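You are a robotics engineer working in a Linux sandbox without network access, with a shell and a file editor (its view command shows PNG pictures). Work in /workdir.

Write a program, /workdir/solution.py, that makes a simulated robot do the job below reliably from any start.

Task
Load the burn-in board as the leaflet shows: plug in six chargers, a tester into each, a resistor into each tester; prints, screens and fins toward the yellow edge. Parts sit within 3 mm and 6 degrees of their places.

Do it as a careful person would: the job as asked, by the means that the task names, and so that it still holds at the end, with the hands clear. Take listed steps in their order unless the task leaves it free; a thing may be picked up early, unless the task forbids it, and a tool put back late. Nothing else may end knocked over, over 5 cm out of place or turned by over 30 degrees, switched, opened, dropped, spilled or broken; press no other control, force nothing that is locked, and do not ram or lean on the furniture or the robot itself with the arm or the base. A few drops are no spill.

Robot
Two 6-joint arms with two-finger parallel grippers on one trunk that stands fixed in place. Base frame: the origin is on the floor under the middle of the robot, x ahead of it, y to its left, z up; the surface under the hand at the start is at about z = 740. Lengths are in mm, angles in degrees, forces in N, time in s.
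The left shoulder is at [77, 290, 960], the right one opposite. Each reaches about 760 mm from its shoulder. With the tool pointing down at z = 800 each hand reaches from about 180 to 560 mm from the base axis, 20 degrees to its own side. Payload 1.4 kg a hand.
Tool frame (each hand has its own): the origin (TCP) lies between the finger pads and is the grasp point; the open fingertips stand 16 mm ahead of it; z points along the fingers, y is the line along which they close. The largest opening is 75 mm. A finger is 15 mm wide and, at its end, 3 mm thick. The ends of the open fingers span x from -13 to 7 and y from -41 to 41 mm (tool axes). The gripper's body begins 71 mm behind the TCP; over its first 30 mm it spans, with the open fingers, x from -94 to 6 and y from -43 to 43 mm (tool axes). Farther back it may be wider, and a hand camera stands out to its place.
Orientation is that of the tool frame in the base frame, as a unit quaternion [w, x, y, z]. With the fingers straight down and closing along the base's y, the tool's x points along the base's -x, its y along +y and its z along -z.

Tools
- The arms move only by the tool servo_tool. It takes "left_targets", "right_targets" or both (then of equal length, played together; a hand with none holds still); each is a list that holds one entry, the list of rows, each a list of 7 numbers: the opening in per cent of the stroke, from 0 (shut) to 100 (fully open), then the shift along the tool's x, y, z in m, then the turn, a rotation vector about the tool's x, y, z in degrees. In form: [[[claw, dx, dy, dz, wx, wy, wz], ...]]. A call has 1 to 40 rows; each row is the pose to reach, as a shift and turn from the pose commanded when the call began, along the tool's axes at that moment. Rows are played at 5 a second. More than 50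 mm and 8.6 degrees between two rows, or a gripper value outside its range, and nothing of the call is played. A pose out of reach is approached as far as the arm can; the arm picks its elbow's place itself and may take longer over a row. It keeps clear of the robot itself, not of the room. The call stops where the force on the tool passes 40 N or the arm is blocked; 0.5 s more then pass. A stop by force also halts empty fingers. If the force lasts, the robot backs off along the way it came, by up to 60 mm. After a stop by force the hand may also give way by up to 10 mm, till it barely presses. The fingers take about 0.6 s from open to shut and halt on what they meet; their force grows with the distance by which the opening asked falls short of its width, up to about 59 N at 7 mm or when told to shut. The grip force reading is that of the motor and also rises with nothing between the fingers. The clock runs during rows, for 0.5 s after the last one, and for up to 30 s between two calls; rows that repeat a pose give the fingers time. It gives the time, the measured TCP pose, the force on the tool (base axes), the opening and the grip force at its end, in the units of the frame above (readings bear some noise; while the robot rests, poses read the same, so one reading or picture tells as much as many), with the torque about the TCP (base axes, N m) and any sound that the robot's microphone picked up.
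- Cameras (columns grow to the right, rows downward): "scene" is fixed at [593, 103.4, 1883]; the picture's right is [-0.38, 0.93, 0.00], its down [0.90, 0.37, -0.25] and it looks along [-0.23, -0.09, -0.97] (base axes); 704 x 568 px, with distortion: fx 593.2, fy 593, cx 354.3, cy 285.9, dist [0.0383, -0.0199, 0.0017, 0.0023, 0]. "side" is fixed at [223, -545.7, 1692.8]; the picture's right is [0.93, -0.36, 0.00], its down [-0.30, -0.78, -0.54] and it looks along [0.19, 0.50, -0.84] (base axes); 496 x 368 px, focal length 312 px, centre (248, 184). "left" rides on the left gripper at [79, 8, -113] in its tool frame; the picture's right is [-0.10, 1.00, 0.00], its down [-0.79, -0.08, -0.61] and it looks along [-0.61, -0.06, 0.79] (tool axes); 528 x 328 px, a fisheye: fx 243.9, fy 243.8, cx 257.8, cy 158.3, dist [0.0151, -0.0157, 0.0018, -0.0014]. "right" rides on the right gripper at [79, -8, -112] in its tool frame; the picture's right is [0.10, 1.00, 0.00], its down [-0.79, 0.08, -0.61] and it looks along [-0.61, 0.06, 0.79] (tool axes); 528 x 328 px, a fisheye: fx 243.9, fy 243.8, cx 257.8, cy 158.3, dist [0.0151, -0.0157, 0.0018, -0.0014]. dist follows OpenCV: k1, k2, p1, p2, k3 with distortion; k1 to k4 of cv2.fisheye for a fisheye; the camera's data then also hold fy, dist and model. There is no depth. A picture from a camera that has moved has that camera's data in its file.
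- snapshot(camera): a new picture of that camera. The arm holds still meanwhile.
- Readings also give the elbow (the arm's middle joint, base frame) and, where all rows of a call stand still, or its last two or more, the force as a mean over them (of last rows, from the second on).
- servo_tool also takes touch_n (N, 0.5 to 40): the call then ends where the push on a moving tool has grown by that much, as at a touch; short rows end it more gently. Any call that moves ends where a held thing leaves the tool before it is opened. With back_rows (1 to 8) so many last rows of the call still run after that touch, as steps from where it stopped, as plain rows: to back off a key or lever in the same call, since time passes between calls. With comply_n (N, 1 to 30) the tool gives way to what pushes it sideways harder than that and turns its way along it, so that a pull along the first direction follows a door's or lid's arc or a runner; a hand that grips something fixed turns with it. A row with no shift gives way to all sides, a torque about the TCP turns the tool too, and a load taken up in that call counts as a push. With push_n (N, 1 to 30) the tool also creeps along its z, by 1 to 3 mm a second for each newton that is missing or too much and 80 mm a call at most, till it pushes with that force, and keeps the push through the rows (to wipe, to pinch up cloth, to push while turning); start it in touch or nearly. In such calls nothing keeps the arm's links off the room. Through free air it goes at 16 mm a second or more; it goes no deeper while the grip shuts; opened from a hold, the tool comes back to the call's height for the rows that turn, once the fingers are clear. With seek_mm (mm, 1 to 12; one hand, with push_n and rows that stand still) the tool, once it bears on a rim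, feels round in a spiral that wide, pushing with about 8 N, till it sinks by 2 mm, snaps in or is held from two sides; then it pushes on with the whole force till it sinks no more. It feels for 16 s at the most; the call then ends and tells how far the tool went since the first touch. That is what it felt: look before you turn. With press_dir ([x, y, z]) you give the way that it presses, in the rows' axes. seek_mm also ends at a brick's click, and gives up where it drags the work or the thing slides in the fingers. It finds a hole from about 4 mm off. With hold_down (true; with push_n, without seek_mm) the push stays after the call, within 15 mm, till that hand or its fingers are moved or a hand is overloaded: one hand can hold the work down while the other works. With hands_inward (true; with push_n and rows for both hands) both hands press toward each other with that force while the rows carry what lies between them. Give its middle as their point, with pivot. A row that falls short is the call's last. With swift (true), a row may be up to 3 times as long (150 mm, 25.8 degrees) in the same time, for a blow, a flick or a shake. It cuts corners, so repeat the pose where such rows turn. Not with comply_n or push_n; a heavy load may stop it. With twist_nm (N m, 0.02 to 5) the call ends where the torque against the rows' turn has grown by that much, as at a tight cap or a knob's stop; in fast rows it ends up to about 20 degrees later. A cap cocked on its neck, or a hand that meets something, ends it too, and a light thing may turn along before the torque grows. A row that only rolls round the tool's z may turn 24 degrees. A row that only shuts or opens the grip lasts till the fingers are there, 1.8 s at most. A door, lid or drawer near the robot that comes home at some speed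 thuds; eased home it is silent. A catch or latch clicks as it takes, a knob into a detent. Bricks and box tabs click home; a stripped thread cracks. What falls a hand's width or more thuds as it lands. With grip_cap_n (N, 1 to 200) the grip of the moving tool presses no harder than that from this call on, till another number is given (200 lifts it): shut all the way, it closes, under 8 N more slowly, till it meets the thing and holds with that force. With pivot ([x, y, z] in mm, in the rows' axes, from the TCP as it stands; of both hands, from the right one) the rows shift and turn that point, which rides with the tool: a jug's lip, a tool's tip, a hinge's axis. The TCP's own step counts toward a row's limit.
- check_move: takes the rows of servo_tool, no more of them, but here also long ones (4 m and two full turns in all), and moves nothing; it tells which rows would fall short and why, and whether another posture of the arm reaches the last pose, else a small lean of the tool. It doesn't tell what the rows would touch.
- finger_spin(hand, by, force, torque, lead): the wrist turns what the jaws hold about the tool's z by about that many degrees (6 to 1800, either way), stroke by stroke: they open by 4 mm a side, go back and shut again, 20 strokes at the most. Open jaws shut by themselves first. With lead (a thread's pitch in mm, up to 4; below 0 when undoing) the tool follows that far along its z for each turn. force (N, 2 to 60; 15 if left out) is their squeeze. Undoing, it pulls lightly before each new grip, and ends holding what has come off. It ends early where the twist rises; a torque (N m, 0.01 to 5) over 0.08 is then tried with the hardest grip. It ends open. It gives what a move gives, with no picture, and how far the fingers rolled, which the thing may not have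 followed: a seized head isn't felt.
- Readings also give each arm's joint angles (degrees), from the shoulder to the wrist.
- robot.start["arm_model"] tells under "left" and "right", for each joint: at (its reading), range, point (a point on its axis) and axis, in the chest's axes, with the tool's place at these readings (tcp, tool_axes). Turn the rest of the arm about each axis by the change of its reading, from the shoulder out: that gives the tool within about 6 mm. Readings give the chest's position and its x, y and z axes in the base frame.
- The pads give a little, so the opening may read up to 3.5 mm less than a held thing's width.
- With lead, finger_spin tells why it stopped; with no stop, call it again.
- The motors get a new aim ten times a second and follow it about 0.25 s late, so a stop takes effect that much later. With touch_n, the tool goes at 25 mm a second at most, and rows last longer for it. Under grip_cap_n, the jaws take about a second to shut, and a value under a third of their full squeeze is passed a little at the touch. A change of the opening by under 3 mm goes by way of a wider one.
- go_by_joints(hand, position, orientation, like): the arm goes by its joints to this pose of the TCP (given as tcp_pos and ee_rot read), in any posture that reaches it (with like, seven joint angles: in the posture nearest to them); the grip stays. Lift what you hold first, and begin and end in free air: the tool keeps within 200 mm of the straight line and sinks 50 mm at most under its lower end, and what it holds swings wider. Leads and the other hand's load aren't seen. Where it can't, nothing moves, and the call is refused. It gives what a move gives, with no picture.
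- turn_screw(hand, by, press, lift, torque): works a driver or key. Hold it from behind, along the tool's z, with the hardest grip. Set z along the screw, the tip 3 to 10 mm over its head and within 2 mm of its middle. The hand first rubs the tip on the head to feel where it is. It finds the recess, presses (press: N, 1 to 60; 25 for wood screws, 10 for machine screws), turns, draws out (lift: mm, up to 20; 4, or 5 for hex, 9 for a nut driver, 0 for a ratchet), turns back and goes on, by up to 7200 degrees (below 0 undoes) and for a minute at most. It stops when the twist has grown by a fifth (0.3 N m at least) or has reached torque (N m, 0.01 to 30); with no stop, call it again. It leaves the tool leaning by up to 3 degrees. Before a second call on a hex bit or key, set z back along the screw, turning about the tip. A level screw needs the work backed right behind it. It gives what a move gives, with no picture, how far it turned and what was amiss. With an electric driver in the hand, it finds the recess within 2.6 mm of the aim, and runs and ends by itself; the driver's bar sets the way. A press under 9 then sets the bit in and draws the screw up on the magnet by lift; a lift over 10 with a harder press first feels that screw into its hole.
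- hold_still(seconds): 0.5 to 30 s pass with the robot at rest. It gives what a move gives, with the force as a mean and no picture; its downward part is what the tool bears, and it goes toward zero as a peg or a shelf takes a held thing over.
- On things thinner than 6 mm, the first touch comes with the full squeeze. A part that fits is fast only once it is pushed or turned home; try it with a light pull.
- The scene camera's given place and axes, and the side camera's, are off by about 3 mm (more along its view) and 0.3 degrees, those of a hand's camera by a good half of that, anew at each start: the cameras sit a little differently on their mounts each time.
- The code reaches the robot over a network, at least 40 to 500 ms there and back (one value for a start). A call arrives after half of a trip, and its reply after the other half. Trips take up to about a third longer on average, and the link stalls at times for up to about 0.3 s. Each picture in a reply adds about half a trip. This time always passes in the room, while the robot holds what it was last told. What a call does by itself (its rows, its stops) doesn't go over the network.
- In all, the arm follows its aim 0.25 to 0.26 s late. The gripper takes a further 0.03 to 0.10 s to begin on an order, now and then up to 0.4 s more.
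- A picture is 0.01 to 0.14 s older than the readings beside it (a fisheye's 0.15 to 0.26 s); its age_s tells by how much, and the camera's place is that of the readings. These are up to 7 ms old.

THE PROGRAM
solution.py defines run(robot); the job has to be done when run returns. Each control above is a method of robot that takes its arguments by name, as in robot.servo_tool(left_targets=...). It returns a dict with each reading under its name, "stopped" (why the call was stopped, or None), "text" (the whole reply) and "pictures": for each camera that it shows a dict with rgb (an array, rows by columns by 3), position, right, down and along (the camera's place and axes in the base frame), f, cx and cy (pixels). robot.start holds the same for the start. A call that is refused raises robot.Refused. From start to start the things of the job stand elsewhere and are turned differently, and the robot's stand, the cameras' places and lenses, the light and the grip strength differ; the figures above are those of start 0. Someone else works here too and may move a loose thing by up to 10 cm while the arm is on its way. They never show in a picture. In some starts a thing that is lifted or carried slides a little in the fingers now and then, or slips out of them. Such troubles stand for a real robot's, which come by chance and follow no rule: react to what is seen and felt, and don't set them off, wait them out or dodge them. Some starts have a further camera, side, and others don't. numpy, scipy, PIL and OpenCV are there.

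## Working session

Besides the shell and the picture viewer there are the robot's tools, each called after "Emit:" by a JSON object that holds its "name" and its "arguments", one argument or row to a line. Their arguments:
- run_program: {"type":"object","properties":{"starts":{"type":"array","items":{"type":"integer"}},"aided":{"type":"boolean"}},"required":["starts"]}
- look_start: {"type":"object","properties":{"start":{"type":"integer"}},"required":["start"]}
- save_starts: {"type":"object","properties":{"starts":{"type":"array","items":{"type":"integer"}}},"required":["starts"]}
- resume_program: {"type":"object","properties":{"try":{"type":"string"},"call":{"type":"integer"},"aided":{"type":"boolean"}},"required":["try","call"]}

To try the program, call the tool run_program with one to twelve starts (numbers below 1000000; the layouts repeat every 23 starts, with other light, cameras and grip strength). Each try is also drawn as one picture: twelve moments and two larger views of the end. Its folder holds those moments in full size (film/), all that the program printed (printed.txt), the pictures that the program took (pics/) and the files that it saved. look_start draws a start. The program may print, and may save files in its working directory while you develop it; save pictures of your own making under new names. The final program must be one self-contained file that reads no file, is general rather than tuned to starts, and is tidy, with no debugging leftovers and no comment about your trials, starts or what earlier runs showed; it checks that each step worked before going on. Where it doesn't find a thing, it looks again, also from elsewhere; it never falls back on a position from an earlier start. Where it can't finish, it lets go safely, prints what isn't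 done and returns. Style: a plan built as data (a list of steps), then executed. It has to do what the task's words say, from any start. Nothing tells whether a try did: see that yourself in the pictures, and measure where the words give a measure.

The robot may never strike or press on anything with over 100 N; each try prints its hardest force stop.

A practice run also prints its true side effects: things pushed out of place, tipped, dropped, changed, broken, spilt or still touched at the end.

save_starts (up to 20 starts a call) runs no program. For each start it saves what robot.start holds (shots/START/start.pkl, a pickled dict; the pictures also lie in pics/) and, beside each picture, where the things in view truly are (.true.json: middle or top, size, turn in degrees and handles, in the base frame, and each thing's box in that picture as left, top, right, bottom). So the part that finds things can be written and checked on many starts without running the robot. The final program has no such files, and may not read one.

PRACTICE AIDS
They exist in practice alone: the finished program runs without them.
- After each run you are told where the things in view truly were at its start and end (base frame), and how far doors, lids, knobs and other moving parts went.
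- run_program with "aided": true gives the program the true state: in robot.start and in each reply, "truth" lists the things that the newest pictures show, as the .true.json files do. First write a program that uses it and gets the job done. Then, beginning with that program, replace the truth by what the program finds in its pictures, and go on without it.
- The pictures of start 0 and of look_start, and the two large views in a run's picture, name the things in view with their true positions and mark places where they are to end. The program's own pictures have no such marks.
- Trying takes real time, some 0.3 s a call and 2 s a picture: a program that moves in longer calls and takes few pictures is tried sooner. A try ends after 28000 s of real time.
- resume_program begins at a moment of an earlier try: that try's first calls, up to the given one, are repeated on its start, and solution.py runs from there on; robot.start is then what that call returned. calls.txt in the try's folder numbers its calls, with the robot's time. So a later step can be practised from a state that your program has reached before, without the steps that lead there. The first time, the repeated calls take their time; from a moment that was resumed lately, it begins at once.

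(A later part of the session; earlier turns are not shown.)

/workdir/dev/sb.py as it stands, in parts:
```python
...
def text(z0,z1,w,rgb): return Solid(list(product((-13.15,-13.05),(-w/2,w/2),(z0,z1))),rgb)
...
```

View /workdir/runs/043_start1007/film.png

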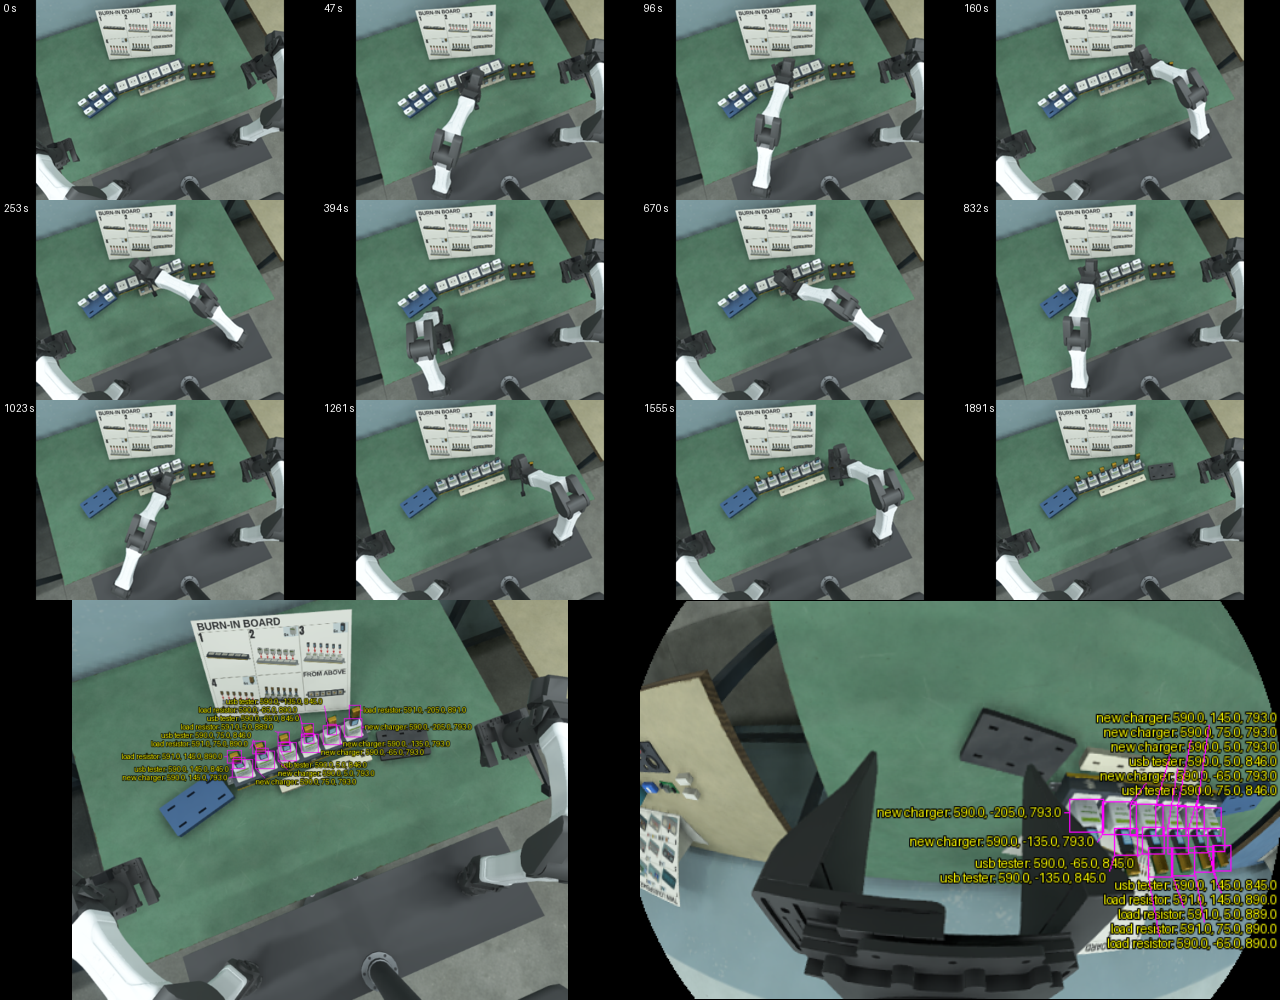

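```bash
cd /workdir && cat > dev/ends.py <<'E'
import sys,glob,numpy as np
from PIL import Image,ImageDraw
ds=sorted(glob.glob(f'/workdir/runs/{sys.argv[1]}_*'))
W,H=520,270
out=Image.new('RGB',(3*W,((len(ds)+2)//3)*H))
for i,d in enumerate(ds):
    im=Image.open(sorted(glob.glob(d+'/film/*.png'))[-1]).convert('RGB'); a=np.array(im).astype(int)
    m=(a[...,0]-a[...,2]>55)&(a[...,0]-a[...,1]>15); h,w=m.shape; m[:,:w//4]=0; m[:,3*w//4:]=0; m[:h//5]=0; m[2*h//3:]=0
    ys,xs=np.nonzero(m); cx,cy=(np.median(xs),np.median(ys)+15) if len(xs)>10 else (w/2,h*.4)
    t=im.crop((int(cx-150),int(cy-78),int(cx+150),int(cy+78))).resize((W,H),Image.LANCZOS); ImageDraw.Draw(t).text((4,4),d.split('start')[-1],fill=(255,255,0))
    out.paste(t,((i%3)*W,(i//3)*H))
out.save('/workdir/tmp/a.png')
E
python3 dev/ends.py 043
```

```text
(no output)
```

View /workdir/tmp/a.png

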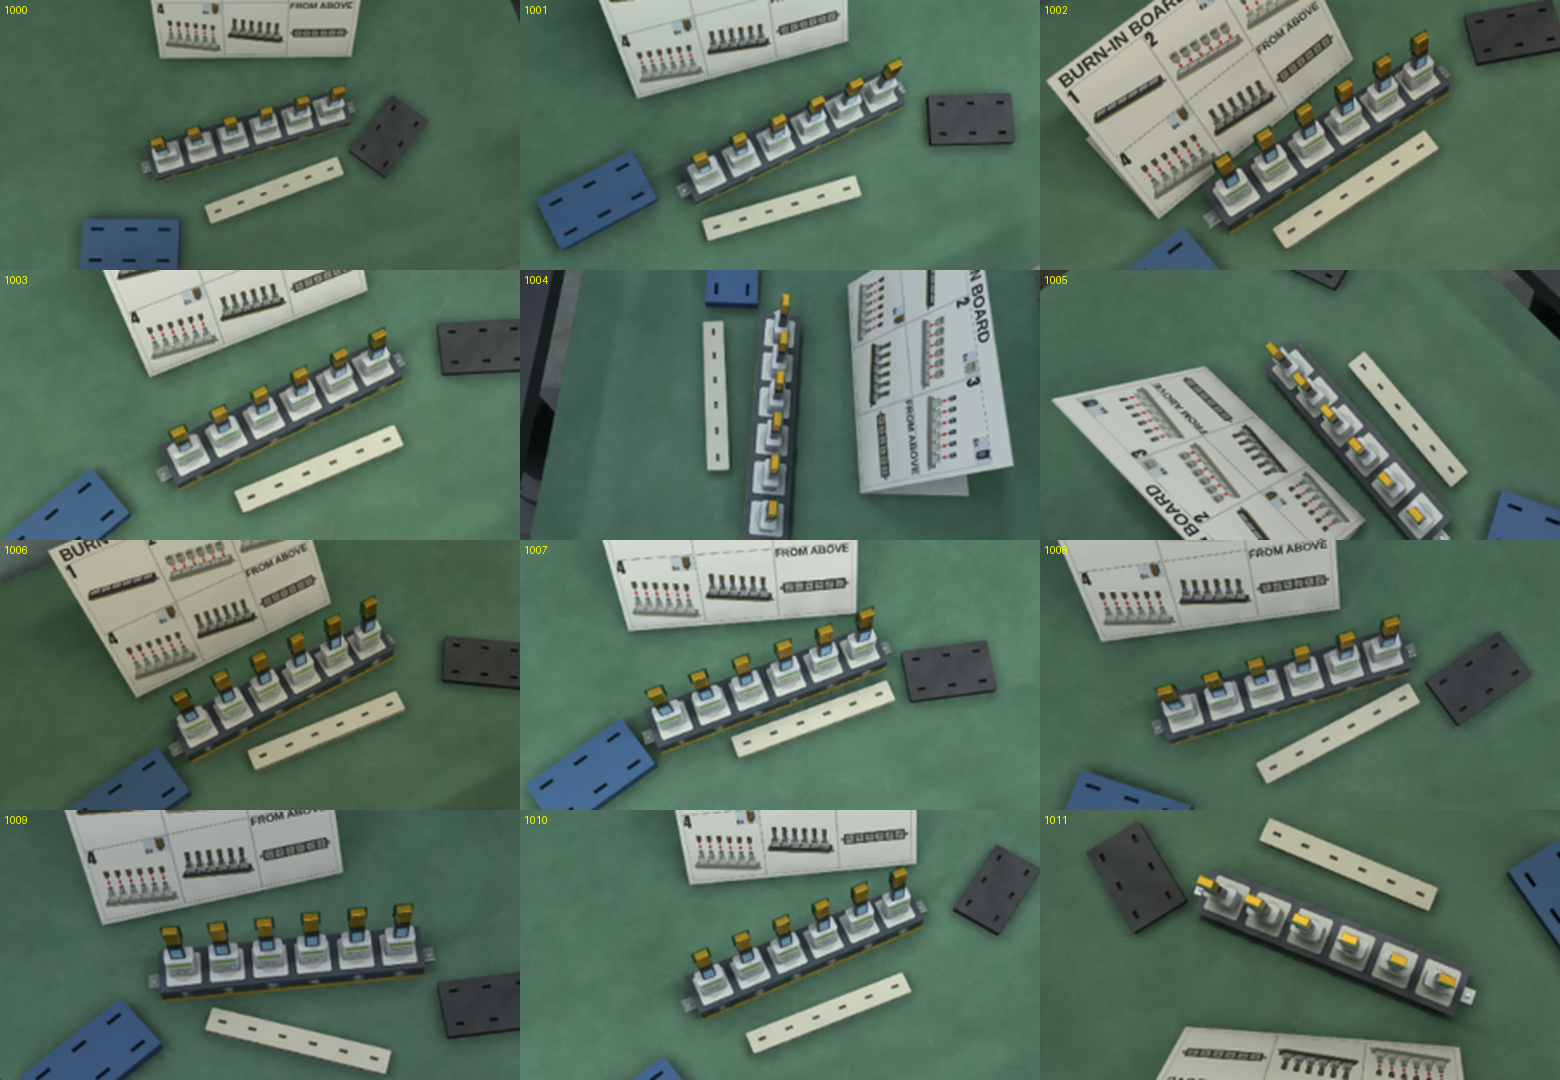

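Emit:
{"name": "run_program", "arguments": {
  "starts": [1012,1013,1014,1015,1016,1017,1018,1019,1020,1021,1022,1023]
}}

```text
start 1012: the program ran to its end; ended at 1370 s after 914 calls; force stops 0; side effects: none; picture: runs/044_start1012/film.png
truly, at the start (base frame, mm): new charger middle [476.0, 425.0, 780.0], turned -105.0 degrees; usb tester middle [507.0, 49.0, 771.0], turned -92.0 degrees; load resistor middle [415.0, -290.0, 771.0], turned -78.0 degrees; new charger middle [458.0, 359.0, 780.0], turned -105.0 degrees; usb tester middle [505.0, -1.0, 771.0], turned -92.0 degrees; load resistor middle [427.0, -343.0, 771.0], turned -78.0 degrees; new charger middle [441.0, 293.0, 780.0], turned -105.0 degrees; usb tester middle [504.0, -51.0, 771.0], turned -92.0 degrees; load resistor middle [439.0, -397.0, 771.0], turned -78.0 degrees; new charger middle [536.0, 409.0, 780.0], turned -105.0 degrees; usb tester middle [502.0, -101.0, 771.0], turned -92.0 degrees; load resistor middle [471.0, -277.0, 771.0], turned -78.0 degrees; new charger middle [518.0, 343.0, 780.0], turned -105.0 degrees; usb tester middle [500.0, -151.0, 771.0], turned -92.0 degrees; load resistor middle [483.0, -331.0, 771.0], turned -78.0 degrees; new charger middle [501.0, 277.0, 780.0], turned -105.0 degrees
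truly, at the end (base frame, mm): new charger middle [590.0, -205.0, 793.0], turned -90.0 degrees; usb tester middle [589.0, 145.0, 846.0], turned -89.0 degrees; load resistor middle [590.0, 5.0, 890.0], turned -90.0 degrees; new charger middle [590.0, -135.0, 793.0], turned -90.0 degrees; usb tester middle [589.0, 75.0, 846.0], turned -90.0 degrees; load resistor middle [590.0, 76.0, 890.0], turned -90.0 degrees; new charger middle [590.0, -65.0, 793.0], turned -90.0 degrees; usb tester middle [590.0, 5.0, 845.0], turned -90.0 degrees; load resistor middle [589.0, 145.0, 890.0], turned -89.0 degrees; new charger middle [590.0, 75.0, 793.0], turned -90.0 degrees; usb tester middle [590.0, -65.0, 846.0], turned -90.0 degrees; load resistor middle [590.0, -64.0, 890.0], turned -89.0 degrees; new charger middle [590.0, 5.0, 793.0], turned -90.0 degrees; usb tester middle [590.0, -135.0, 846.0], turned -90.0 degrees; load resistor middle [589.0, -135.0, 890.0], turned -90.0 degrees; new charger middle [590.0, 145.0, 793.0], turned -90.0 degrees

start 1013: the program ran to its end; ended at 1605 s after 1055 calls; force stops 0; side effects: none; picture: runs/044_start1013/film.png
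truly, at the start (base frame, mm): new charger middle [365.0, 359.0, 780.0], turned -51.0 degrees; usb tester middle [483.0, 20.0, 771.0], turned -98.0 degrees; load resistor middle [467.0, -324.0, 771.0], turned -119.0 degrees; new charger middle [408.0, 306.0, 780.0], turned -51.0 degrees; usb tester middle [476.0, -29.0, 771.0], turned -98.0 degrees; load resistor middle [440.0, -372.0, 771.0], turned -119.0 degrees; new charger middle [450.0, 253.0, 780.0], turned -51.0 degrees; usb tester middle [469.0, -79.0, 771.0], turned -98.0 degrees; load resistor middle [413.0, -420.0, 771.0], turned -119.0 degrees; new charger middle [413.0, 398.0, 780.0], turned -51.0 degrees; usb tester middle [462.0, -128.0, 771.0], turned -98.0 degrees; load resistor middle [518.0, -353.0, 771.0], turned -119.0 degrees; new charger middle [456.0, 345.0, 780.0], turned -51.0 degrees; usb tester middle [455.0, -178.0, 771.0], turned -98.0 degrees; load resistor middle [491.0, -401.0, 771.0], turned -119.0 degrees; new charger middle [498.0, 292.0, 780.0], turned -51.0 degrees
truly, at the end (base frame, mm): new charger middle [590.0, -205.0, 793.0], turned -90.0 degrees; usb tester middle [590.0, 145.0, 846.0], turned -90.0 degrees; load resistor middle [591.0, 146.0, 890.0], turned -90.0 degrees; new charger middle [590.0, -135.0, 793.0], turned -90.0 degrees; usb tester middle [591.0, 74.0, 846.0], turned -90.0 degrees; load resistor middle [591.0, 74.0, 890.0], turned -89.0 degrees; new charger middle [590.0, -65.0, 793.0], turned -90.0 degrees; usb tester middle [590.0, 5.0, 846.0], turned -90.0 degrees; load resistor middle [590.0, 5.0, 890.0], turned -91.0 degrees; new charger middle [590.0, 75.0, 793.0], turned -90.0 degrees; usb tester middle [590.0, -65.0, 846.0], turned -91.0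 degrees; load resistor middle [591.0, -65.0, 890.0], turned -91.0 degrees; new charger middle [590.0, 5.0, 793.0], turned -90.0 degrees; usb tester middle [590.0, -135.0, 846.0], turned -90.0 degrees; load resistor middle [590.0, -135.0, 890.0], turned -90.0 degrees; new charger middle [590.0, 145.0, 793.0], turned -90.0 degrees

start 1014: the program ran to its end; ended at 1680 s after 983 calls; force stops 0; side effects: none; picture: runs/044_start1014/film.png
truly, at the start (base frame, mm): new charger middle [488.0, 324.0, 780.0], turned -105.0 degrees; usb tester middle [481.0, 20.0, 771.0], turned -88.0 degrees; load resistor middle [621.0, -356.0, 771.0], turned -67.0 degrees; new charger middle [470.0, 259.0, 780.0], turned -105.0 degrees; usb tester middle [482.0, -30.0, 771.0], turned -88.0 degrees; load resistor middle [642.0, -406.0, 771.0], turned -67.0 degrees; new charger middle [452.0, 193.0, 780.0], turned -105.0 degrees; usb tester middle [484.0, -80.0, 771.0], turned -88.0 degrees; load resistor middle [664.0, -457.0, 771.0], turned -67.0 degrees; new charger middle [548.0, 308.0, 780.0], turned -105.0 degrees; usb tester middle [486.0, -130.0, 771.0], turned -88.0 degrees; load resistor middle [674.0, -333.0, 771.0], turned -67.0 degrees; new charger middle [529.0, 242.0, 780.0], turned -105.0 degrees; usb tester middle [487.0, -180.0, 771.0], turned -88.0 degrees; load resistor middle [696.0, -384.0, 771.0], turned -67.0 degrees; new charger middle [511.0, 177.0, 780.0], turned -105.0 degrees
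truly, at the end (base frame, mm): new charger middle [590.0, -205.0, 793.0], turned -90.0 degrees; usb tester middle [590.0, 145.0, 846.0], turned -91.0 degrees; load resistor middle [590.0, 145.0, 890.0], turned -91.0 degrees; new charger middle [590.0, -135.0, 793.0], turned -90.0 degrees; usb tester middle [590.0, 75.0, 845.0], turned -90.0 degrees; load resistor middle [590.0, 75.0, 889.0], turned -91.0 degrees; new charger middle [590.0, -65.0, 793.0], turned -90.0 degrees; usb tester middle [590.0, 5.0, 846.0], turned -90.0 degrees; load resistor middle [591.0, 5.0, 889.0], turned -90.0 degrees; new charger middle [590.0, 5.0, 793.0], turned -90.0 degrees; usb tester middle [590.0, -65.0, 846.0], turned -90.0 degrees; load resistor middle [590.0, -65.0, 890.0], turned -90.0 degrees; new charger middle [590.0, 75.0, 793.0], turned -90.0 degrees; usb tester middle [589.0, -135.0, 846.0], turned -90.0 degrees; load resistor middle [589.0, -135.0, 890.0], turned -90.0 degrees; new charger middle [590.0, 145.0, 793.0], turned -90.0 degrees
the charger has slid too far in the fingers

start 1015: the program ran to its end; ended at 1236 s after 875 calls; force stops 0; side effects: none; picture: runs/044_start1015/film.png
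truly, at the start (base frame, mm): new charger middle [422.0, 371.0, 780.0], turned -88.0 degrees; usb tester middle [459.0, 78.0, 771.0], turned -82.0 degrees; load resistor middle [637.0, -309.0, 771.0], turned -105.0 degrees; new charger middle [424.0, 303.0, 780.0], turned -88.0 degrees; usb tester middle [466.0, 28.0, 771.0], turned -82.0 degrees; load resistor middle [623.0, -362.0, 771.0], turned -105.0 degrees; new charger middle [426.0, 235.0, 780.0], turned -88.0 degrees; usb tester middle [473.0, -21.0, 771.0], turned -82.0 degrees; load resistor middle [609.0, -416.0, 771.0], turned -105.0 degrees; new charger middle [484.0, 373.0, 780.0], turned -88.0 degrees; usb tester middle [480.0, -71.0, 771.0], turned -82.0 degrees; load resistor middle [693.0, -324.0, 771.0], turned -105.0 degrees; new charger middle [486.0, 305.0, 780.0], turned -88.0 degrees; usb tester middle [487.0, -120.0, 771.0], turned -82.0 degrees; load resistor middle [679.0, -377.0, 771.0], turned -105.0 degrees; new charger middle [488.0, 237.0, 780.0], turned -88.0 degrees
truly, at the end (base frame, mm): new charger middle [590.0, -205.0, 793.0], turned -90.0 degrees; usb tester middle [590.0, 145.0, 846.0], turned -90.0 degrees; load resistor middle [590.0, 5.0, 889.0], turned -89.0 degrees; new charger middle [590.0, -135.0, 793.0], turned -90.0 degrees; usb tester middle [590.0, 75.0, 845.0], turned -89.0 degrees; load resistor middle [590.0, 75.0, 889.0], turned -89.0 degrees; new charger middle [590.0, -65.0, 793.0], turned -90.0 degrees; usb tester middle [590.0, 5.0, 846.0], turned -89.0 degrees; load resistor middle [591.0, 145.0, 890.0], turned -90.0 degrees; new charger middle [590.0, 75.0, 793.0], turned -90.0 degrees; usb tester middle [590.0, -65.0, 845.0], turned -90.0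 degrees; load resistor middle [590.0, -205.0, 890.0], turned -90.0 degrees; new charger middle [590.0, 5.0, 793.0], turned -90.0 degrees; usb tester middle [590.0, -135.0, 846.0], turned -90.0 degrees; load resistor middle [590.0, -65.0, 889.0], turned -89.0 degrees; new charger middle [590.0, 145.0, 793.0], turned -90.0 degrees

start 1016: the program ran to its end; ended at 1316 s after 935 calls; force stops 3, the hardest at 40 N; side effects: none; picture: runs/044_start1016/film.png
truly, at the start (base frame, mm): new charger middle [615.0, 374.0, 780.0], turned -127.0 degrees; usb tester middle [475.0, 86.0, 771.0], turned -96.0 degrees; load resistor middle [401.0, -313.0, 771.0], turned -95.0 degrees; new charger middle [574.0, 320.0, 780.0], turned -127.0 degrees; usb tester middle [469.0, 36.0, 771.0], turned -96.0 degrees; load resistor middle [396.0, -368.0, 771.0], turned -95.0 degrees; new charger middle [534.0, 265.0, 780.0], turned -127.0 degrees; usb tester middle [464.0, -14.0, 771.0], turned -96.0 degrees; load resistor middle [390.0, -423.0, 771.0], turned -95.0 degrees; new charger middle [665.0, 337.0, 780.0], turned -127.0 degrees; usb tester middle [458.0, -63.0, 771.0], turned -96.0 degrees; load resistor middle [458.0, -319.0, 771.0], turned -95.0 degrees; new charger middle [624.0, 282.0, 780.0], turned -127.0 degrees; usb tester middle [453.0, -113.0, 771.0], turned -96.0 degrees; load resistor middle [453.0, -373.0, 771.0], turned -95.0 degrees; new charger middle [583.0, 228.0, 780.0], turned -127.0 degrees
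truly, at the end (base frame, mm): new charger middle [590.0, -255.0, 793.0], turned -90.0 degrees; usb tester middle [590.0, 95.0, 845.0], turned -91.0 degrees; load resistor middle [591.0, 95.0, 890.0], turned -90.0 degrees; new charger middle [590.0, -185.0, 793.0], turned -90.0 degrees; usb tester middle [590.0, 25.0, 846.0], turned -90.0 degrees; load resistor middle [590.0, -46.0, 889.0], turned -90.0 degrees; new charger middle [590.0, -115.0, 793.0], turned -90.0 degrees; usb tester middle [590.0, -45.0, 846.0], turned -90.0 degrees; load resistor middle [590.0, 24.0, 890.0], turned -90.0 degrees; new charger middle [590.0, -45.0, 793.0], turned -90.0 degrees; usb tester middle [590.0, -115.0, 846.0], turned -90.0 degrees; load resistor middle [590.0, -115.0, 890.0], turned -90.0 degrees; new charger middle [590.0, 25.0, 793.0], turned -90.0 degrees; usb tester middle [589.0, -185.0, 846.0], turned -90.0 degrees; load resistor middle [590.0, -184.0, 890.0], turned -89.0 degrees; new charger middle [590.0, 95.0, 793.0], turned -90.0 degrees
the resistor has slid too far in the fingers

start 1017: the program ran to its end; ended at 1276 s after 972 calls; force stops 1, the hardest at 40 N; side effects: none; picture: runs/044_start1017/film.png
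truly, at the start (base frame, mm): new charger middle [458.0, 341.0, 780.0], turned -101.0 degrees; usb tester middle [478.0, 51.0, 771.0], turned -99.0 degrees; load resistor middle [532.0, -350.0, 771.0], turned -57.0 degrees; new charger middle [445.0, 275.0, 780.0], turned -101.0 degrees; usb tester middle [470.0, 2.0, 771.0], turned -99.0 degrees; load resistor middle [561.0, -397.0, 771.0], turned -57.0 degrees; new charger middle [433.0, 208.0, 780.0], turned -101.0 degrees; usb tester middle [462.0, -47.0, 771.0], turned -99.0 degrees; load resistor middle [591.0, -443.0, 771.0], turned -57.0 degrees; new charger middle [519.0, 330.0, 780.0], turned -101.0 degrees; usb tester middle [454.0, -97.0, 771.0], turned -99.0 degrees; load resistor middle [581.0, -319.0, 771.0], turned -57.0 degrees; new charger middle [506.0, 263.0, 780.0], turned -101.0 degrees; usb tester middle [446.0, -146.0, 771.0], turned -99.0 degrees; load resistor middle [610.0, -366.0, 771.0], turned -57.0 degrees; new charger middle [494.0, 196.0, 780.0], turned -101.0 degrees
truly, at the end (base frame, mm): new charger middle [590.0, -205.0, 793.0], turned -90.0 degrees; usb tester middle [590.0, 145.0, 845.0], turned -90.0 degrees; load resistor middle [590.0, 76.0, 891.0], turned -90.0 degrees; new charger middle [590.0, -135.0, 793.0], turned -90.0 degrees; usb tester middle [590.0, 76.0, 846.0], turned -90.0 degrees; load resistor middle [589.0, 6.0, 890.0], turned -90.0 degrees; new charger middle [590.0, -65.0, 793.0], turned -90.0 degrees; usb tester middle [590.0, 6.0, 846.0], turned -90.0 degrees; load resistor middle [590.0, 145.0, 890.0], turned -89.0 degrees; new charger middle [590.0, 75.0, 793.0], turned -90.0 degrees; usb tester middle [589.0, -65.0, 846.0], turned -90.0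 degrees; load resistor middle [589.0, -65.0, 890.0], turned -89.0 degrees; new charger middle [590.0, 5.0, 793.0], turned -90.0 degrees; usb tester middle [590.0, -135.0, 846.0], turned -90.0 degrees; load resistor middle [590.0, -134.0, 890.0], turned -90.0 degrees; new charger middle [590.0, 145.0, 793.0], turned -90.0 degrees

start 1018: the program ran to its end; ended at 1325 s after 978 calls; force stops 0; side effects: none; picture: runs/044_start1018/film.png
truly, at the start (base frame, mm): new charger middle [530.0, 395.0, 780.0], turned -61.0 degrees; usb tester middle [460.0, 60.0, 771.0], turned -80.0 degrees; load resistor middle [396.0, -258.0, 771.0], turned -97.0 degrees; new charger middle [563.0, 336.0, 780.0], turned -61.0 degrees; usb tester middle [468.0, 11.0, 771.0], turned -80.0 degrees; load resistor middle [389.0, -312.0, 771.0], turned -97.0 degrees; new charger middle [596.0, 276.0, 780.0], turned -61.0 degrees; usb tester middle [477.0, -39.0, 771.0], turned -80.0 degrees; load resistor middle [381.0, -367.0, 771.0], turned -97.0 degrees; new charger middle [584.0, 425.0, 780.0], turned -61.0 degrees; usb tester middle [486.0, -88.0, 771.0], turned -80.0 degrees; load resistor middle [453.0, -265.0, 771.0], turned -97.0 degrees; new charger middle [617.0, 366.0, 780.0], turned -61.0 degrees; usb tester middle [494.0, -137.0, 771.0], turned -80.0 degrees; load resistor middle [446.0, -320.0, 771.0], turned -97.0 degrees; new charger middle [650.0, 307.0, 780.0], turned -61.0 degrees
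truly, at the end (base frame, mm): new charger middle [590.0, -205.0, 793.0], turned -90.0 degrees; usb tester middle [590.0, 145.0, 845.0], turned -90.0 degrees; load resistor middle [591.0, 5.0, 890.0], turned -90.0 degrees; new charger middle [590.0, -135.0, 793.0], turned -90.0 degrees; usb tester middle [590.0, 75.0, 845.0], turned -90.0 degrees; load resistor middle [590.0, 75.0, 889.0], turned -90.0 degrees; new charger middle [590.0, -65.0, 793.0], turned -90.0 degrees; usb tester middle [590.0, 5.0, 846.0], turned -90.0 degrees; load resistor middle [590.0, 145.0, 889.0], turned -90.0 degrees; new charger middle [590.0, 75.0, 793.0], turned -90.0 degrees; usb tester middle [590.0, -65.0, 845.0], turned -89.0 degrees; load resistor middle [590.0, -65.0, 889.0], turned -88.0 degrees; new charger middle [590.0, 5.0, 793.0], turned -90.0 degrees; usb tester middle [590.0, -135.0, 846.0], turned -90.0 degrees; load resistor middle [590.0, -135.0, 889.0], turned -89.0 degrees; new charger middle [590.0, 145.0, 793.0], turned -90.0 degrees

start 1019: the program ran to its end; ended at 1491 s after 1017 calls; force stops 2, the hardest at 40 N; side effects: none; picture: runs/044_start1019/film.png
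truly, at the start (base frame, mm): new charger middle [565.0, 410.0, 780.0], turned -96.0 degrees; usb tester middle [484.0, 134.0, 771.0], turned -84.0 degrees; load resistor middle [377.0, -256.0, 771.0], turned -58.0 degrees; new charger middle [557.0, 343.0, 780.0], turned -96.0 degrees; usb tester middle [489.0, 84.0, 771.0], turned -84.0 degrees; load resistor middle [407.0, -303.0, 771.0], turned -58.0 degrees; new charger middle [550.0, 275.0, 780.0], turned -96.0 degrees; usb tester middle [495.0, 35.0, 771.0], turned -84.0 degrees; load resistor middle [436.0, -349.0, 771.0], turned -58.0 degrees; new charger middle [626.0, 403.0, 780.0], turned -96.0 degrees; usb tester middle [500.0, -15.0, 771.0], turned -84.0 degrees; load resistor middle [426.0, -225.0, 771.0], turned -58.0 degrees; new charger middle [619.0, 336.0, 780.0], turned -96.0 degrees; usb tester middle [505.0, -65.0, 771.0], turned -84.0 degrees; load resistor middle [456.0, -272.0, 771.0], turned -58.0 degrees; new charger middle [611.0, 268.0, 780.0], turned -96.0 degrees
truly, at the end (base frame, mm): new charger middle [590.0, -205.0, 793.0], turned -90.0 degrees; usb tester middle [590.0, 145.0, 846.0], turned -90.0 degrees; load resistor middle [591.0, 5.0, 889.0], turned -89.0 degrees; new charger middle [590.0, -135.0, 793.0], turned -90.0 degrees; usb tester middle [590.0, 75.0, 846.0], turned -90.0 degrees; load resistor middle [591.0, 75.0, 890.0], turned -89.0 degrees; new charger middle [590.0, -65.0, 793.0], turned -90.0 degrees; usb tester middle [590.0, 5.0, 846.0], turned -89.0 degrees; load resistor middle [591.0, 145.0, 889.0], turned -90.0 degrees; new charger middle [590.0, 5.0, 793.0], turned -90.0 degrees; usb tester middle [590.0, -65.0, 846.0], turned -91.0 degrees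; load resistor middle [591.0, -65.0, 889.0], turned -91.0 degrees; new charger middle [590.0, 145.0, 793.0], turned -90.0 degrees; usb tester middle [589.0, -135.0, 846.0], turned -90.0 degrees; load resistor middle [590.0, -205.0, 890.0], turned -90.0 degrees; new charger middle [590.0, 75.0, 793.0], turned -90.0 degrees
the charger has slipped out
the charger has slipped out

start 1020: the program ran to its end; ended at 1265 s after 971 calls; force stops 0; side effects: none; picture: runs/044_start1020/film.png
truly, at the start (base frame, mm): new charger middle [594.0, 452.0, 780.0], turned -113.0 degrees; usb tester middle [476.0, 168.0, 771.0], turned -85.0 degrees; load resistor middle [426.0, -321.0, 771.0], turned -86.0 degrees; new charger middle [568.0, 390.0, 780.0], turned -113.0 degrees; usb tester middle [481.0, 118.0, 771.0], turned -85.0 degrees; load resistor middle [430.0, -376.0, 771.0], turned -86.0 degrees; new charger middle [541.0, 327.0, 780.0], turned -113.0 degrees; usb tester middle [485.0, 68.0, 771.0], turned -85.0 degrees; load resistor middle [434.0, -430.0, 771.0], turned -86.0 degrees; new charger middle [651.0, 428.0, 780.0], turned -113.0 degrees; usb tester middle [489.0, 19.0, 771.0], turned -85.0 degrees; load resistor middle [484.0, -317.0, 771.0], turned -86.0 degrees; new charger middle [625.0, 366.0, 780.0], turned -113.0 degrees; usb tester middle [493.0, -31.0, 771.0], turned -85.0 degrees; load resistor middle [487.0, -371.0, 771.0], turned -86.0 degrees; new charger middle [598.0, 303.0, 780.0], turned -113.0 degrees
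truly, at the end (base frame, mm): new charger middle [590.0, -205.0, 793.0], turned -90.0 degrees; usb tester middle [589.0, 145.0, 846.0], turned -90.0 degrees; load resistor middle [591.0, 5.0, 890.0], turned -90.0 degrees; new charger middle [590.0, -135.0, 793.0], turned -90.0 degrees; usb tester middle [590.0, 75.0, 846.0], turned -89.0 degrees; load resistor middle [591.0, 75.0, 889.0], turned -89.0 degrees; new charger middle [590.0, -65.0, 793.0], turned -90.0 degrees; usb tester middle [590.0, 5.0, 846.0], turned -90.0 degrees; load resistor middle [589.0, 145.0, 890.0], turned -90.0 degrees; new charger middle [590.0, 145.0, 793.0], turned -90.0 degrees; usb tester middle [590.0, -65.0, 846.0], turned -89.0 degrees; load resistor middle [590.0, -65.0, 890.0], turned -89.0 degrees; new charger middle [590.0, 5.0, 793.0], turned -90.0 degrees; usb tester middle [590.0, -135.0, 846.0], turned -90.0 degrees; load resistor middle [591.0, -135.0, 890.0], turned -90.0 degrees; new charger middle [590.0, 75.0, 793.0], turned -90.0 degrees

start 1021: the program ran to its end; ended at 1495 s after 915 calls; force stops 1, the hardest at 40 N; side effects: none; picture: runs/044_start1021/film.png
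truly, at the start (base frame, mm): new charger middle [445.0, 388.0, 780.0], turned -117.0 degrees; usb tester middle [495.0, 59.0, 771.0], turned -88.0 degrees; load resistor middle [416.0, -283.0, 771.0], turned -83.0 degrees; new charger middle [414.0, 328.0, 780.0], turned -117.0 degrees; usb tester middle [497.0, 9.0, 771.0], turned -88.0 degrees; load resistor middle [423.0, -337.0, 771.0], turned -83.0 degrees; new charger middle [383.0, 268.0, 780.0], turned -117.0 degrees; usb tester middle [498.0, -41.0, 771.0], turned -88.0 degrees; load resistor middle [430.0, -392.0, 771.0], turned -83.0 degrees; new charger middle [500.0, 360.0, 780.0], turned -117.0 degrees; usb tester middle [500.0, -91.0, 771.0], turned -88.0 degrees; load resistor middle [474.0, -276.0, 771.0], turned -83.0 degrees; new charger middle [469.0, 300.0, 780.0], turned -117.0 degrees; usb tester middle [501.0, -141.0, 771.0], turned -88.0 degrees; load resistor middle [481.0, -330.0, 771.0], turned -83.0 degrees; new charger middle [438.0, 239.0, 780.0], turned -117.0 degrees
truly, at the end (base frame, mm): new charger middle [590.0, -205.0, 793.0], turned -90.0 degrees; usb tester middle [589.0, 145.0, 846.0], turned -90.0 degrees; load resistor middle [589.0, 145.0, 890.0], turned -90.0 degrees; new charger middle [590.0, -135.0, 793.0], turned -90.0 degrees; usb tester middle [590.0, 75.0, 846.0], turned -91.0 degrees; load resistor middle [591.0, 75.0, 889.0], turned -91.0 degrees; new charger middle [590.0, -65.0, 793.0], turned -90.0 degrees; usb tester middle [590.0, 5.0, 845.0], turned -91.0 degrees; load resistor middle [590.0, 5.0, 890.0], turned -90.0 degrees; new charger middle [590.0, 5.0, 793.0], turned -90.0 degrees; usb tester middle [590.0, -65.0, 846.0], turned -90.0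 degrees; load resistor middle [590.0, -64.0, 890.0], turned -91.0 degrees; new charger middle [590.0, 75.0, 793.0], turned -90.0 degrees; usb tester middle [590.0, -135.0, 846.0], turned -89.0 degrees; load resistor middle [591.0, -205.0, 890.0], turned -91.0 degrees; new charger middle [590.0, 145.0, 793.0], turned -90.0 degrees

start 1022: the program ran to its end; ended at 1778 s after 997 calls; force stops 1, the hardest at 40 N; side effects: none; picture: runs/044_start1022/film.png
truly, at the start (base frame, mm): new charger middle [582.0, 452.0, 780.0], turned -113.0 degrees; usb tester middle [462.0, 124.0, 771.0], turned -90.0 degrees; load resistor middle [518.0, -327.0, 771.0], turned -82.0 degrees; new charger middle [555.0, 389.0, 780.0], turned -113.0 degrees; usb tester middle [461.0, 74.0, 771.0], turned -90.0 degrees; load resistor middle [526.0, -382.0, 771.0], turned -82.0 degrees; new charger middle [528.0, 327.0, 780.0], turned -113.0 degrees; usb tester middle [461.0, 24.0, 771.0], turned -90.0 degrees; load resistor middle [534.0, -436.0, 771.0], turned -82.0 degrees; new charger middle [639.0, 428.0, 780.0], turned -113.0 degrees; usb tester middle [461.0, -26.0, 771.0], turned -90.0 degrees; load resistor middle [576.0, -319.0, 771.0], turned -82.0 degrees; new charger middle [612.0, 365.0, 780.0], turned -113.0 degrees; usb tester middle [461.0, -76.0, 771.0], turned -90.0 degrees; load resistor middle [583.0, -373.0, 771.0], turned -82.0 degrees; new charger middle [585.0, 302.0, 780.0], turned -113.0 degrees
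truly, at the end (base frame, mm): new charger middle [590.0, -205.0, 793.0], turned -90.0 degrees; usb tester middle [589.0, 145.0, 846.0], turned -90.0 degrees; load resistor middle [590.0, 5.0, 889.0], turned -90.0 degrees; new charger middle [590.0, -135.0, 793.0], turned -90.0 degrees; usb tester middle [590.0, 75.0, 846.0], turned -90.0 degrees; load resistor middle [590.0, 76.0, 889.0], turned -90.0 degrees; new charger middle [590.0, -65.0, 793.0], turned -90.0 degrees; usb tester middle [590.0, 5.0, 845.0], turned -90.0 degrees; load resistor middle [589.0, 145.0, 890.0], turned -90.0 degrees; new charger middle [590.0, 5.0, 793.0], turned -90.0 degrees; usb tester middle [590.0, -65.0, 846.0], turned -90.0 degrees; load resistor middle [590.0, -65.0, 890.0], turned -90.0 degrees; new charger middle [590.0, 75.0, 793.0], turned -90.0 degrees; usb tester middle [589.0, -135.0, 846.0], turned -90.0 degrees; load resistor middle [589.0, -135.0, 890.0], turned -90.0 degrees; new charger middle [590.0, 145.0, 793.0], turned -90.0 degrees
the charger has slid too far in the fingers

start 1023: the program ran to its end; ended at 1449 s after 958 calls; force stops 0; side effects: none; picture: runs/044_start1023/film.png
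truly, at the start (base frame, mm): new charger middle [430.0, 390.0, 780.0], turned -107.0 degrees; usb tester middle [460.0, 128.0, 771.0], turned -87.0 degrees; load resistor middle [450.0, -236.0, 771.0], turned -55.0 degrees; new charger middle [410.0, 325.0, 780.0], turned -107.0 degrees; usb tester middle [463.0, 78.0, 771.0], turned -87.0 degrees; load resistor middle [482.0, -281.0, 771.0], turned -55.0 degrees; new charger middle [389.0, 260.0, 780.0], turned -107.0 degrees; usb tester middle [466.0, 28.0, 771.0], turned -87.0 degrees; load resistor middle [514.0, -326.0, 771.0], turned -55.0 degrees; new charger middle [489.0, 371.0, 780.0], turned -107.0 degrees; usb tester middle [469.0, -22.0, 771.0], turned -87.0 degrees; load resistor middle [498.0, -202.0, 771.0], turned -55.0 degrees; new charger middle [469.0, 307.0, 780.0], turned -107.0 degrees; usb tester middle [472.0, -71.0, 771.0], turned -87.0 degrees; load resistor middle [529.0, -247.0, 771.0], turned -55.0 degrees; new charger middle [449.0, 242.0, 780.0], turned -107.0 degrees
truly, at the end (base frame, mm): new charger middle [590.0, -155.0, 793.0], turned -90.0 degrees; usb tester middle [590.0, 195.0, 845.0], turned -90.0 degrees; load resistor middle [590.0, 125.0, 889.0], turned -91.0 degrees; new charger middle [590.0, -85.0, 793.0], turned -90.0 degrees; usb tester middle [590.0, 125.0, 845.0], turned -91.0 degrees; load resistor middle [591.0, 55.0, 889.0], turned -89.0 degrees; new charger middle [590.0, -15.0, 793.0], turned -90.0 degrees; usb tester middle [590.0, 55.0, 846.0], turned -90.0 degrees; load resistor middle [590.0, 195.0, 889.0], turned -90.0 degrees; new charger middle [590.0, 195.0, 793.0], turned -90.0 degrees; usb tester middle [590.0, -15.0, 846.0], turned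 -89.0 degrees; load resistor middle [591.0, -15.0, 890.0], turned -89.0 degrees; new charger middle [590.0, 125.0, 793.0], turned -90.0 degrees; usb tester middle [590.0, -85.0, 845.0], turned -91.0 degrees; load resistor middle [589.0, -155.0, 890.0], turned -90.0 degrees; new charger middle [590.0, 55.0, 793.0], turned -90.0 degrees
```

```bash
cd /workdir && python3 dev/ends.py 044; grep -n -i "stop\|block" runs/044_start1016/calls.txt | head -5 | cut -c1-300; sed -n 100,103p runs/044_start1016/calls.txt | cut -c1-200
```

```text
100 140.4 s servo_tool
101 141.7 s servo_tool
102 142.9 s servo_tool
103 143.1 s snapshot
```

View /workdir/tmp/a.png

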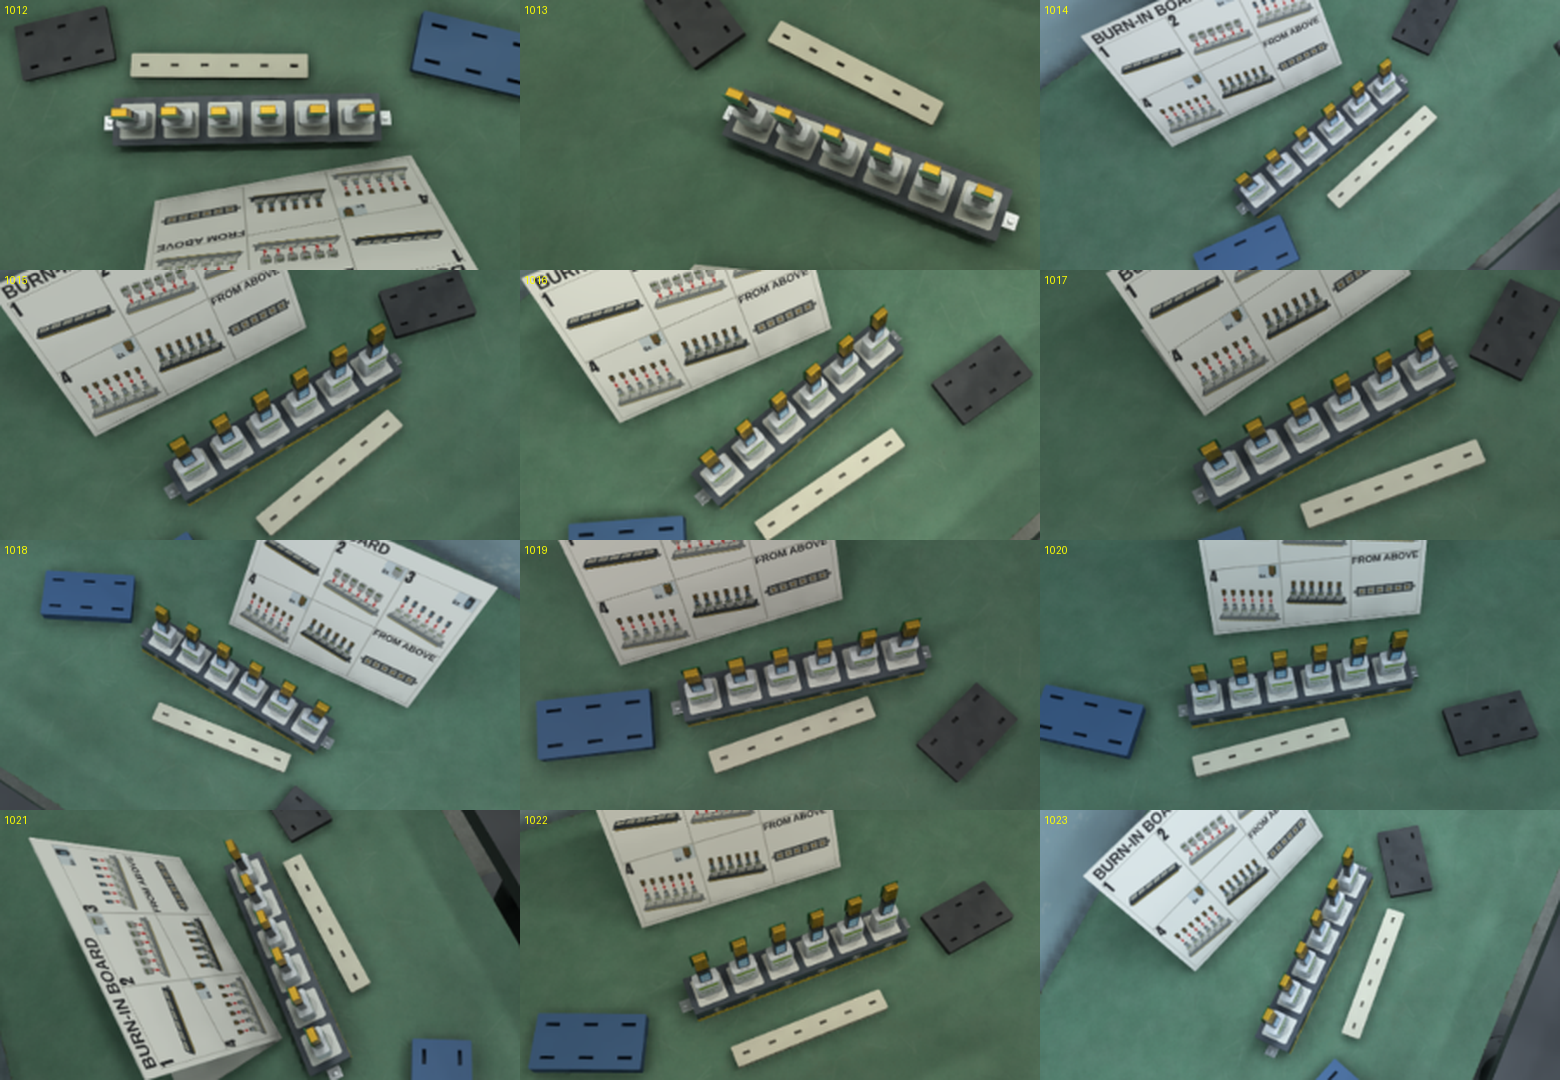

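View /workdir/runs/044_start1019/film.png

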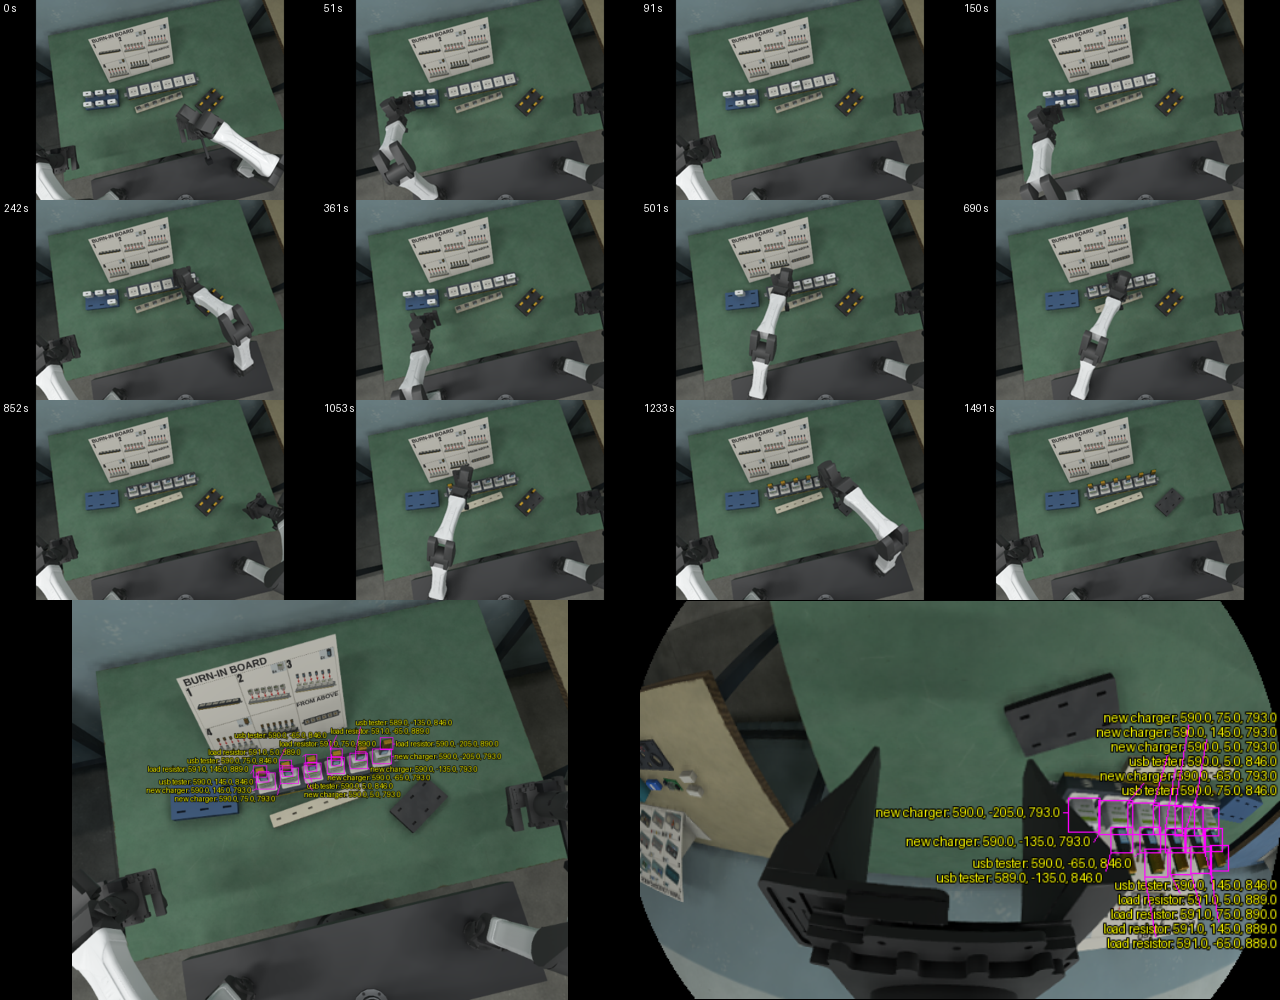

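```bash
cd /workdir && cmp solution.py runs/044_start1023/solution.py && cmp solution.py runs/043_start1000/solution.py && echo same; sed -n 1,32p solution.py; echo ...; grep -n -i -E "open\(|truth|TRACE|pickle|debug|trial|start [0-9]|earlier|np\.load|imread|sleep" solution.py; echo ...; sed -n 33,800p solution.py | grep -E '#|"""' | sed 's/^.*# /# /' | cut -c1-140
```

```text
same
"""Load the burn-in board: six chargers, a tester into each charger, a resistor into each tester.

The scene camera finds the board and the three trays (the stations). The arms' readings are too coarse for plugs, so
at every stage the hand's camera fits a model of the station, and of the part in the fingers, to its picture.
Poses are 4 x 4 matrices; lengths are in mm, angles in degrees and forces in N. In the frame of a part or a station,
z is up and the front (print, screen, fins, yellow edge) faces -x; a part's origin is where its plug leaves its body.
"""
from contextlib import contextmanager, suppress
from dataclasses import dataclass, replace
from functools import cache
from itertools import product

import cv2
import numpy as np
from numpy.linalg import inv, norm
from scipy.spatial import ConvexHull
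from scipy.spatial.transform import Rotation


# ---------------------------------------------------------------- poses

X, Y, Z = np.eye(3)
DOWN = np.diag([-1.0, 1.0, -1.0])


def rot(v):
    return Rotation.from_rotvec(np.radians(v)).as_matrix()


def pose(p=(0, 0, 0), R=np.eye(3)):
    T = np.eye(4)
    T[:3, :3], T[:3, 3] = R, p
...
313:    """The edges of the wanted items that should show, with the colours on their sides. Earlier items only hide."""
...
    """The pose for six numbers: a shift and a rotation vector."""
    """Carries a small twist from the frame T to the frame in which T is given."""
    """Poses along the straight way from A to B, the last being B."""
# ---------------------------------------------------------------- the arms' geometry
    """The tool's pose at these joint angles, and how it shifts and turns with each joint (per radian)."""
    """The joint angles for one pose of the tool, or for many; out of reach, the arm is stretched toward it."""
# ---------------------------------------------------------------- shapes
    """A point on the edge between two faces; a smooth edge shows only where it bounds the shape."""
        """Which rays come near enough to hit."""
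    """A convex piece with the edges that are looked for. It may have another colour when it lies in the light."""
    """A rigid thing made of solids. A shape with its pose is called an item."""
    """An upright prism over a rectangle with corners of radius r; a thin one is a print."""
    """How far each point is from the boxes around the items; inside one, below zero."""
# ---------------------------------------------------------------- pictures
    """A camera's picture, with the colour cast taken out by the green mat. Its items are posed in the camera's frame."""
        """For points on lines: their pixels, the lines' normals there, and the pixels for a mm along the lines."""
        """Pixels that points move along their normals for each mm in the camera's axes."""
        """Follow rays from the camera among items: the depth, the colour and the item that each one meets."""
    """Brightness and two colour differences, all as logarithms."""
    """How far hues are from the expected ones, from 0 to 1; a vivid colour is given more room, since gloss pales it."""
# ---------------------------------------------------------------- fitting shapes to pictures
# the parameters found
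# for each item: the edge points that were met
# and those that should show
    """Where edges lie, and how they run, given the pose of each item."""
    """The edges of the wanted items that should show, with the colours on their sides. Earlier items only hide."""
# there, brightness tells less than hue
    """Look along each normal for the step between the expected colours: its offset and its strength."""
    """Fit parameters, with a prior of the given spread or covariance about zero, so that edges meet the picture's.
    """
    """Fit one item, posed in a frame, by a twist in that frame: the fit and the new pose."""
    """A random search for the twist of points, given in a frame, whose pixels cost least in an ever sharper picture."""
    """The twist of the wanted items, in the given frame, by which their colours best meet the picture's."""
    """The look of an item's surface in one picture, by which it is found again in others."""
    """A level grid of points, in the camera's frame."""
    """Where on the table a group of items stands, and how badly it matches there, from 0 to 1."""
    """The table as a fixed camera shows it, cell by cell, and how odd each cell looks, given the items on the table."""
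        """Which rays of another camera end on what is odd here, such as the leaflet, or off the table."""
        """Spots about as large as a part that have become odd since the first overview: the plainest and nearest first."""
    """Finds the pose in which a loose shape best explains what some pictures show around a spot, beyond their items."""
# those that take a box's faces to each other
# the size and number of random steps, and the poses kept after them
        """The area, in square mm per picture, that is better explained with the shape at this pose."""
        """Fit the edges in one picture after the other; also tell the share of them that was met."""
        """The best pose near a point, its gain, and the share of its edges that show."""
        """The pose, or None if the shape isn't there."""
# ---------------------------------------------------------------- the things
# yellow edge
# print
# port
# screen
# port
# plug
# fins
# circuit board
# plug
# the station in which it comes
# the station in which one hand leaves it for the other
# the height of its seat over the table in each station
# of its body
# the length of its plug
# where it is grasped
# how much wider the fingers open for it
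# with which it is pressed, one after the other, till it snaps in
    """The fingers and the rail that they ride on, in the tool's frame."""
    """Points on the fingers, the gripper's body and the camera, in the tool's frame."""
# ---------------------------------------------------------------- what is known of the table
# of a part in its seat
# of a part in a stack that may lean
# of a part that is held firmly
# of a part that slides in the fingers
# of a loose part between two pictures
    """A step cannot go on as planned."""
    """A station, or some of its parts, are not where they were."""
    """Where a part rests: in a slot of a station, or loose on the mat, whose frame is the board's."""
# pressed in where it belongs
# the grasps that were tried on it as it lay loose
        """With no place, the part is held, or it went astray at the given point."""
        """The poses in which it rests on level ground, with its middle over the origin: on any side but its plug."""
        """The parts on a station, or in one of its slots from the lowest up."""
        """The kinds of part that a socket still needs, from the lowest up."""
    """Learns from the hand's pictures how an arm's true pose differs from its readings (a Kalman filter).
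    """
```

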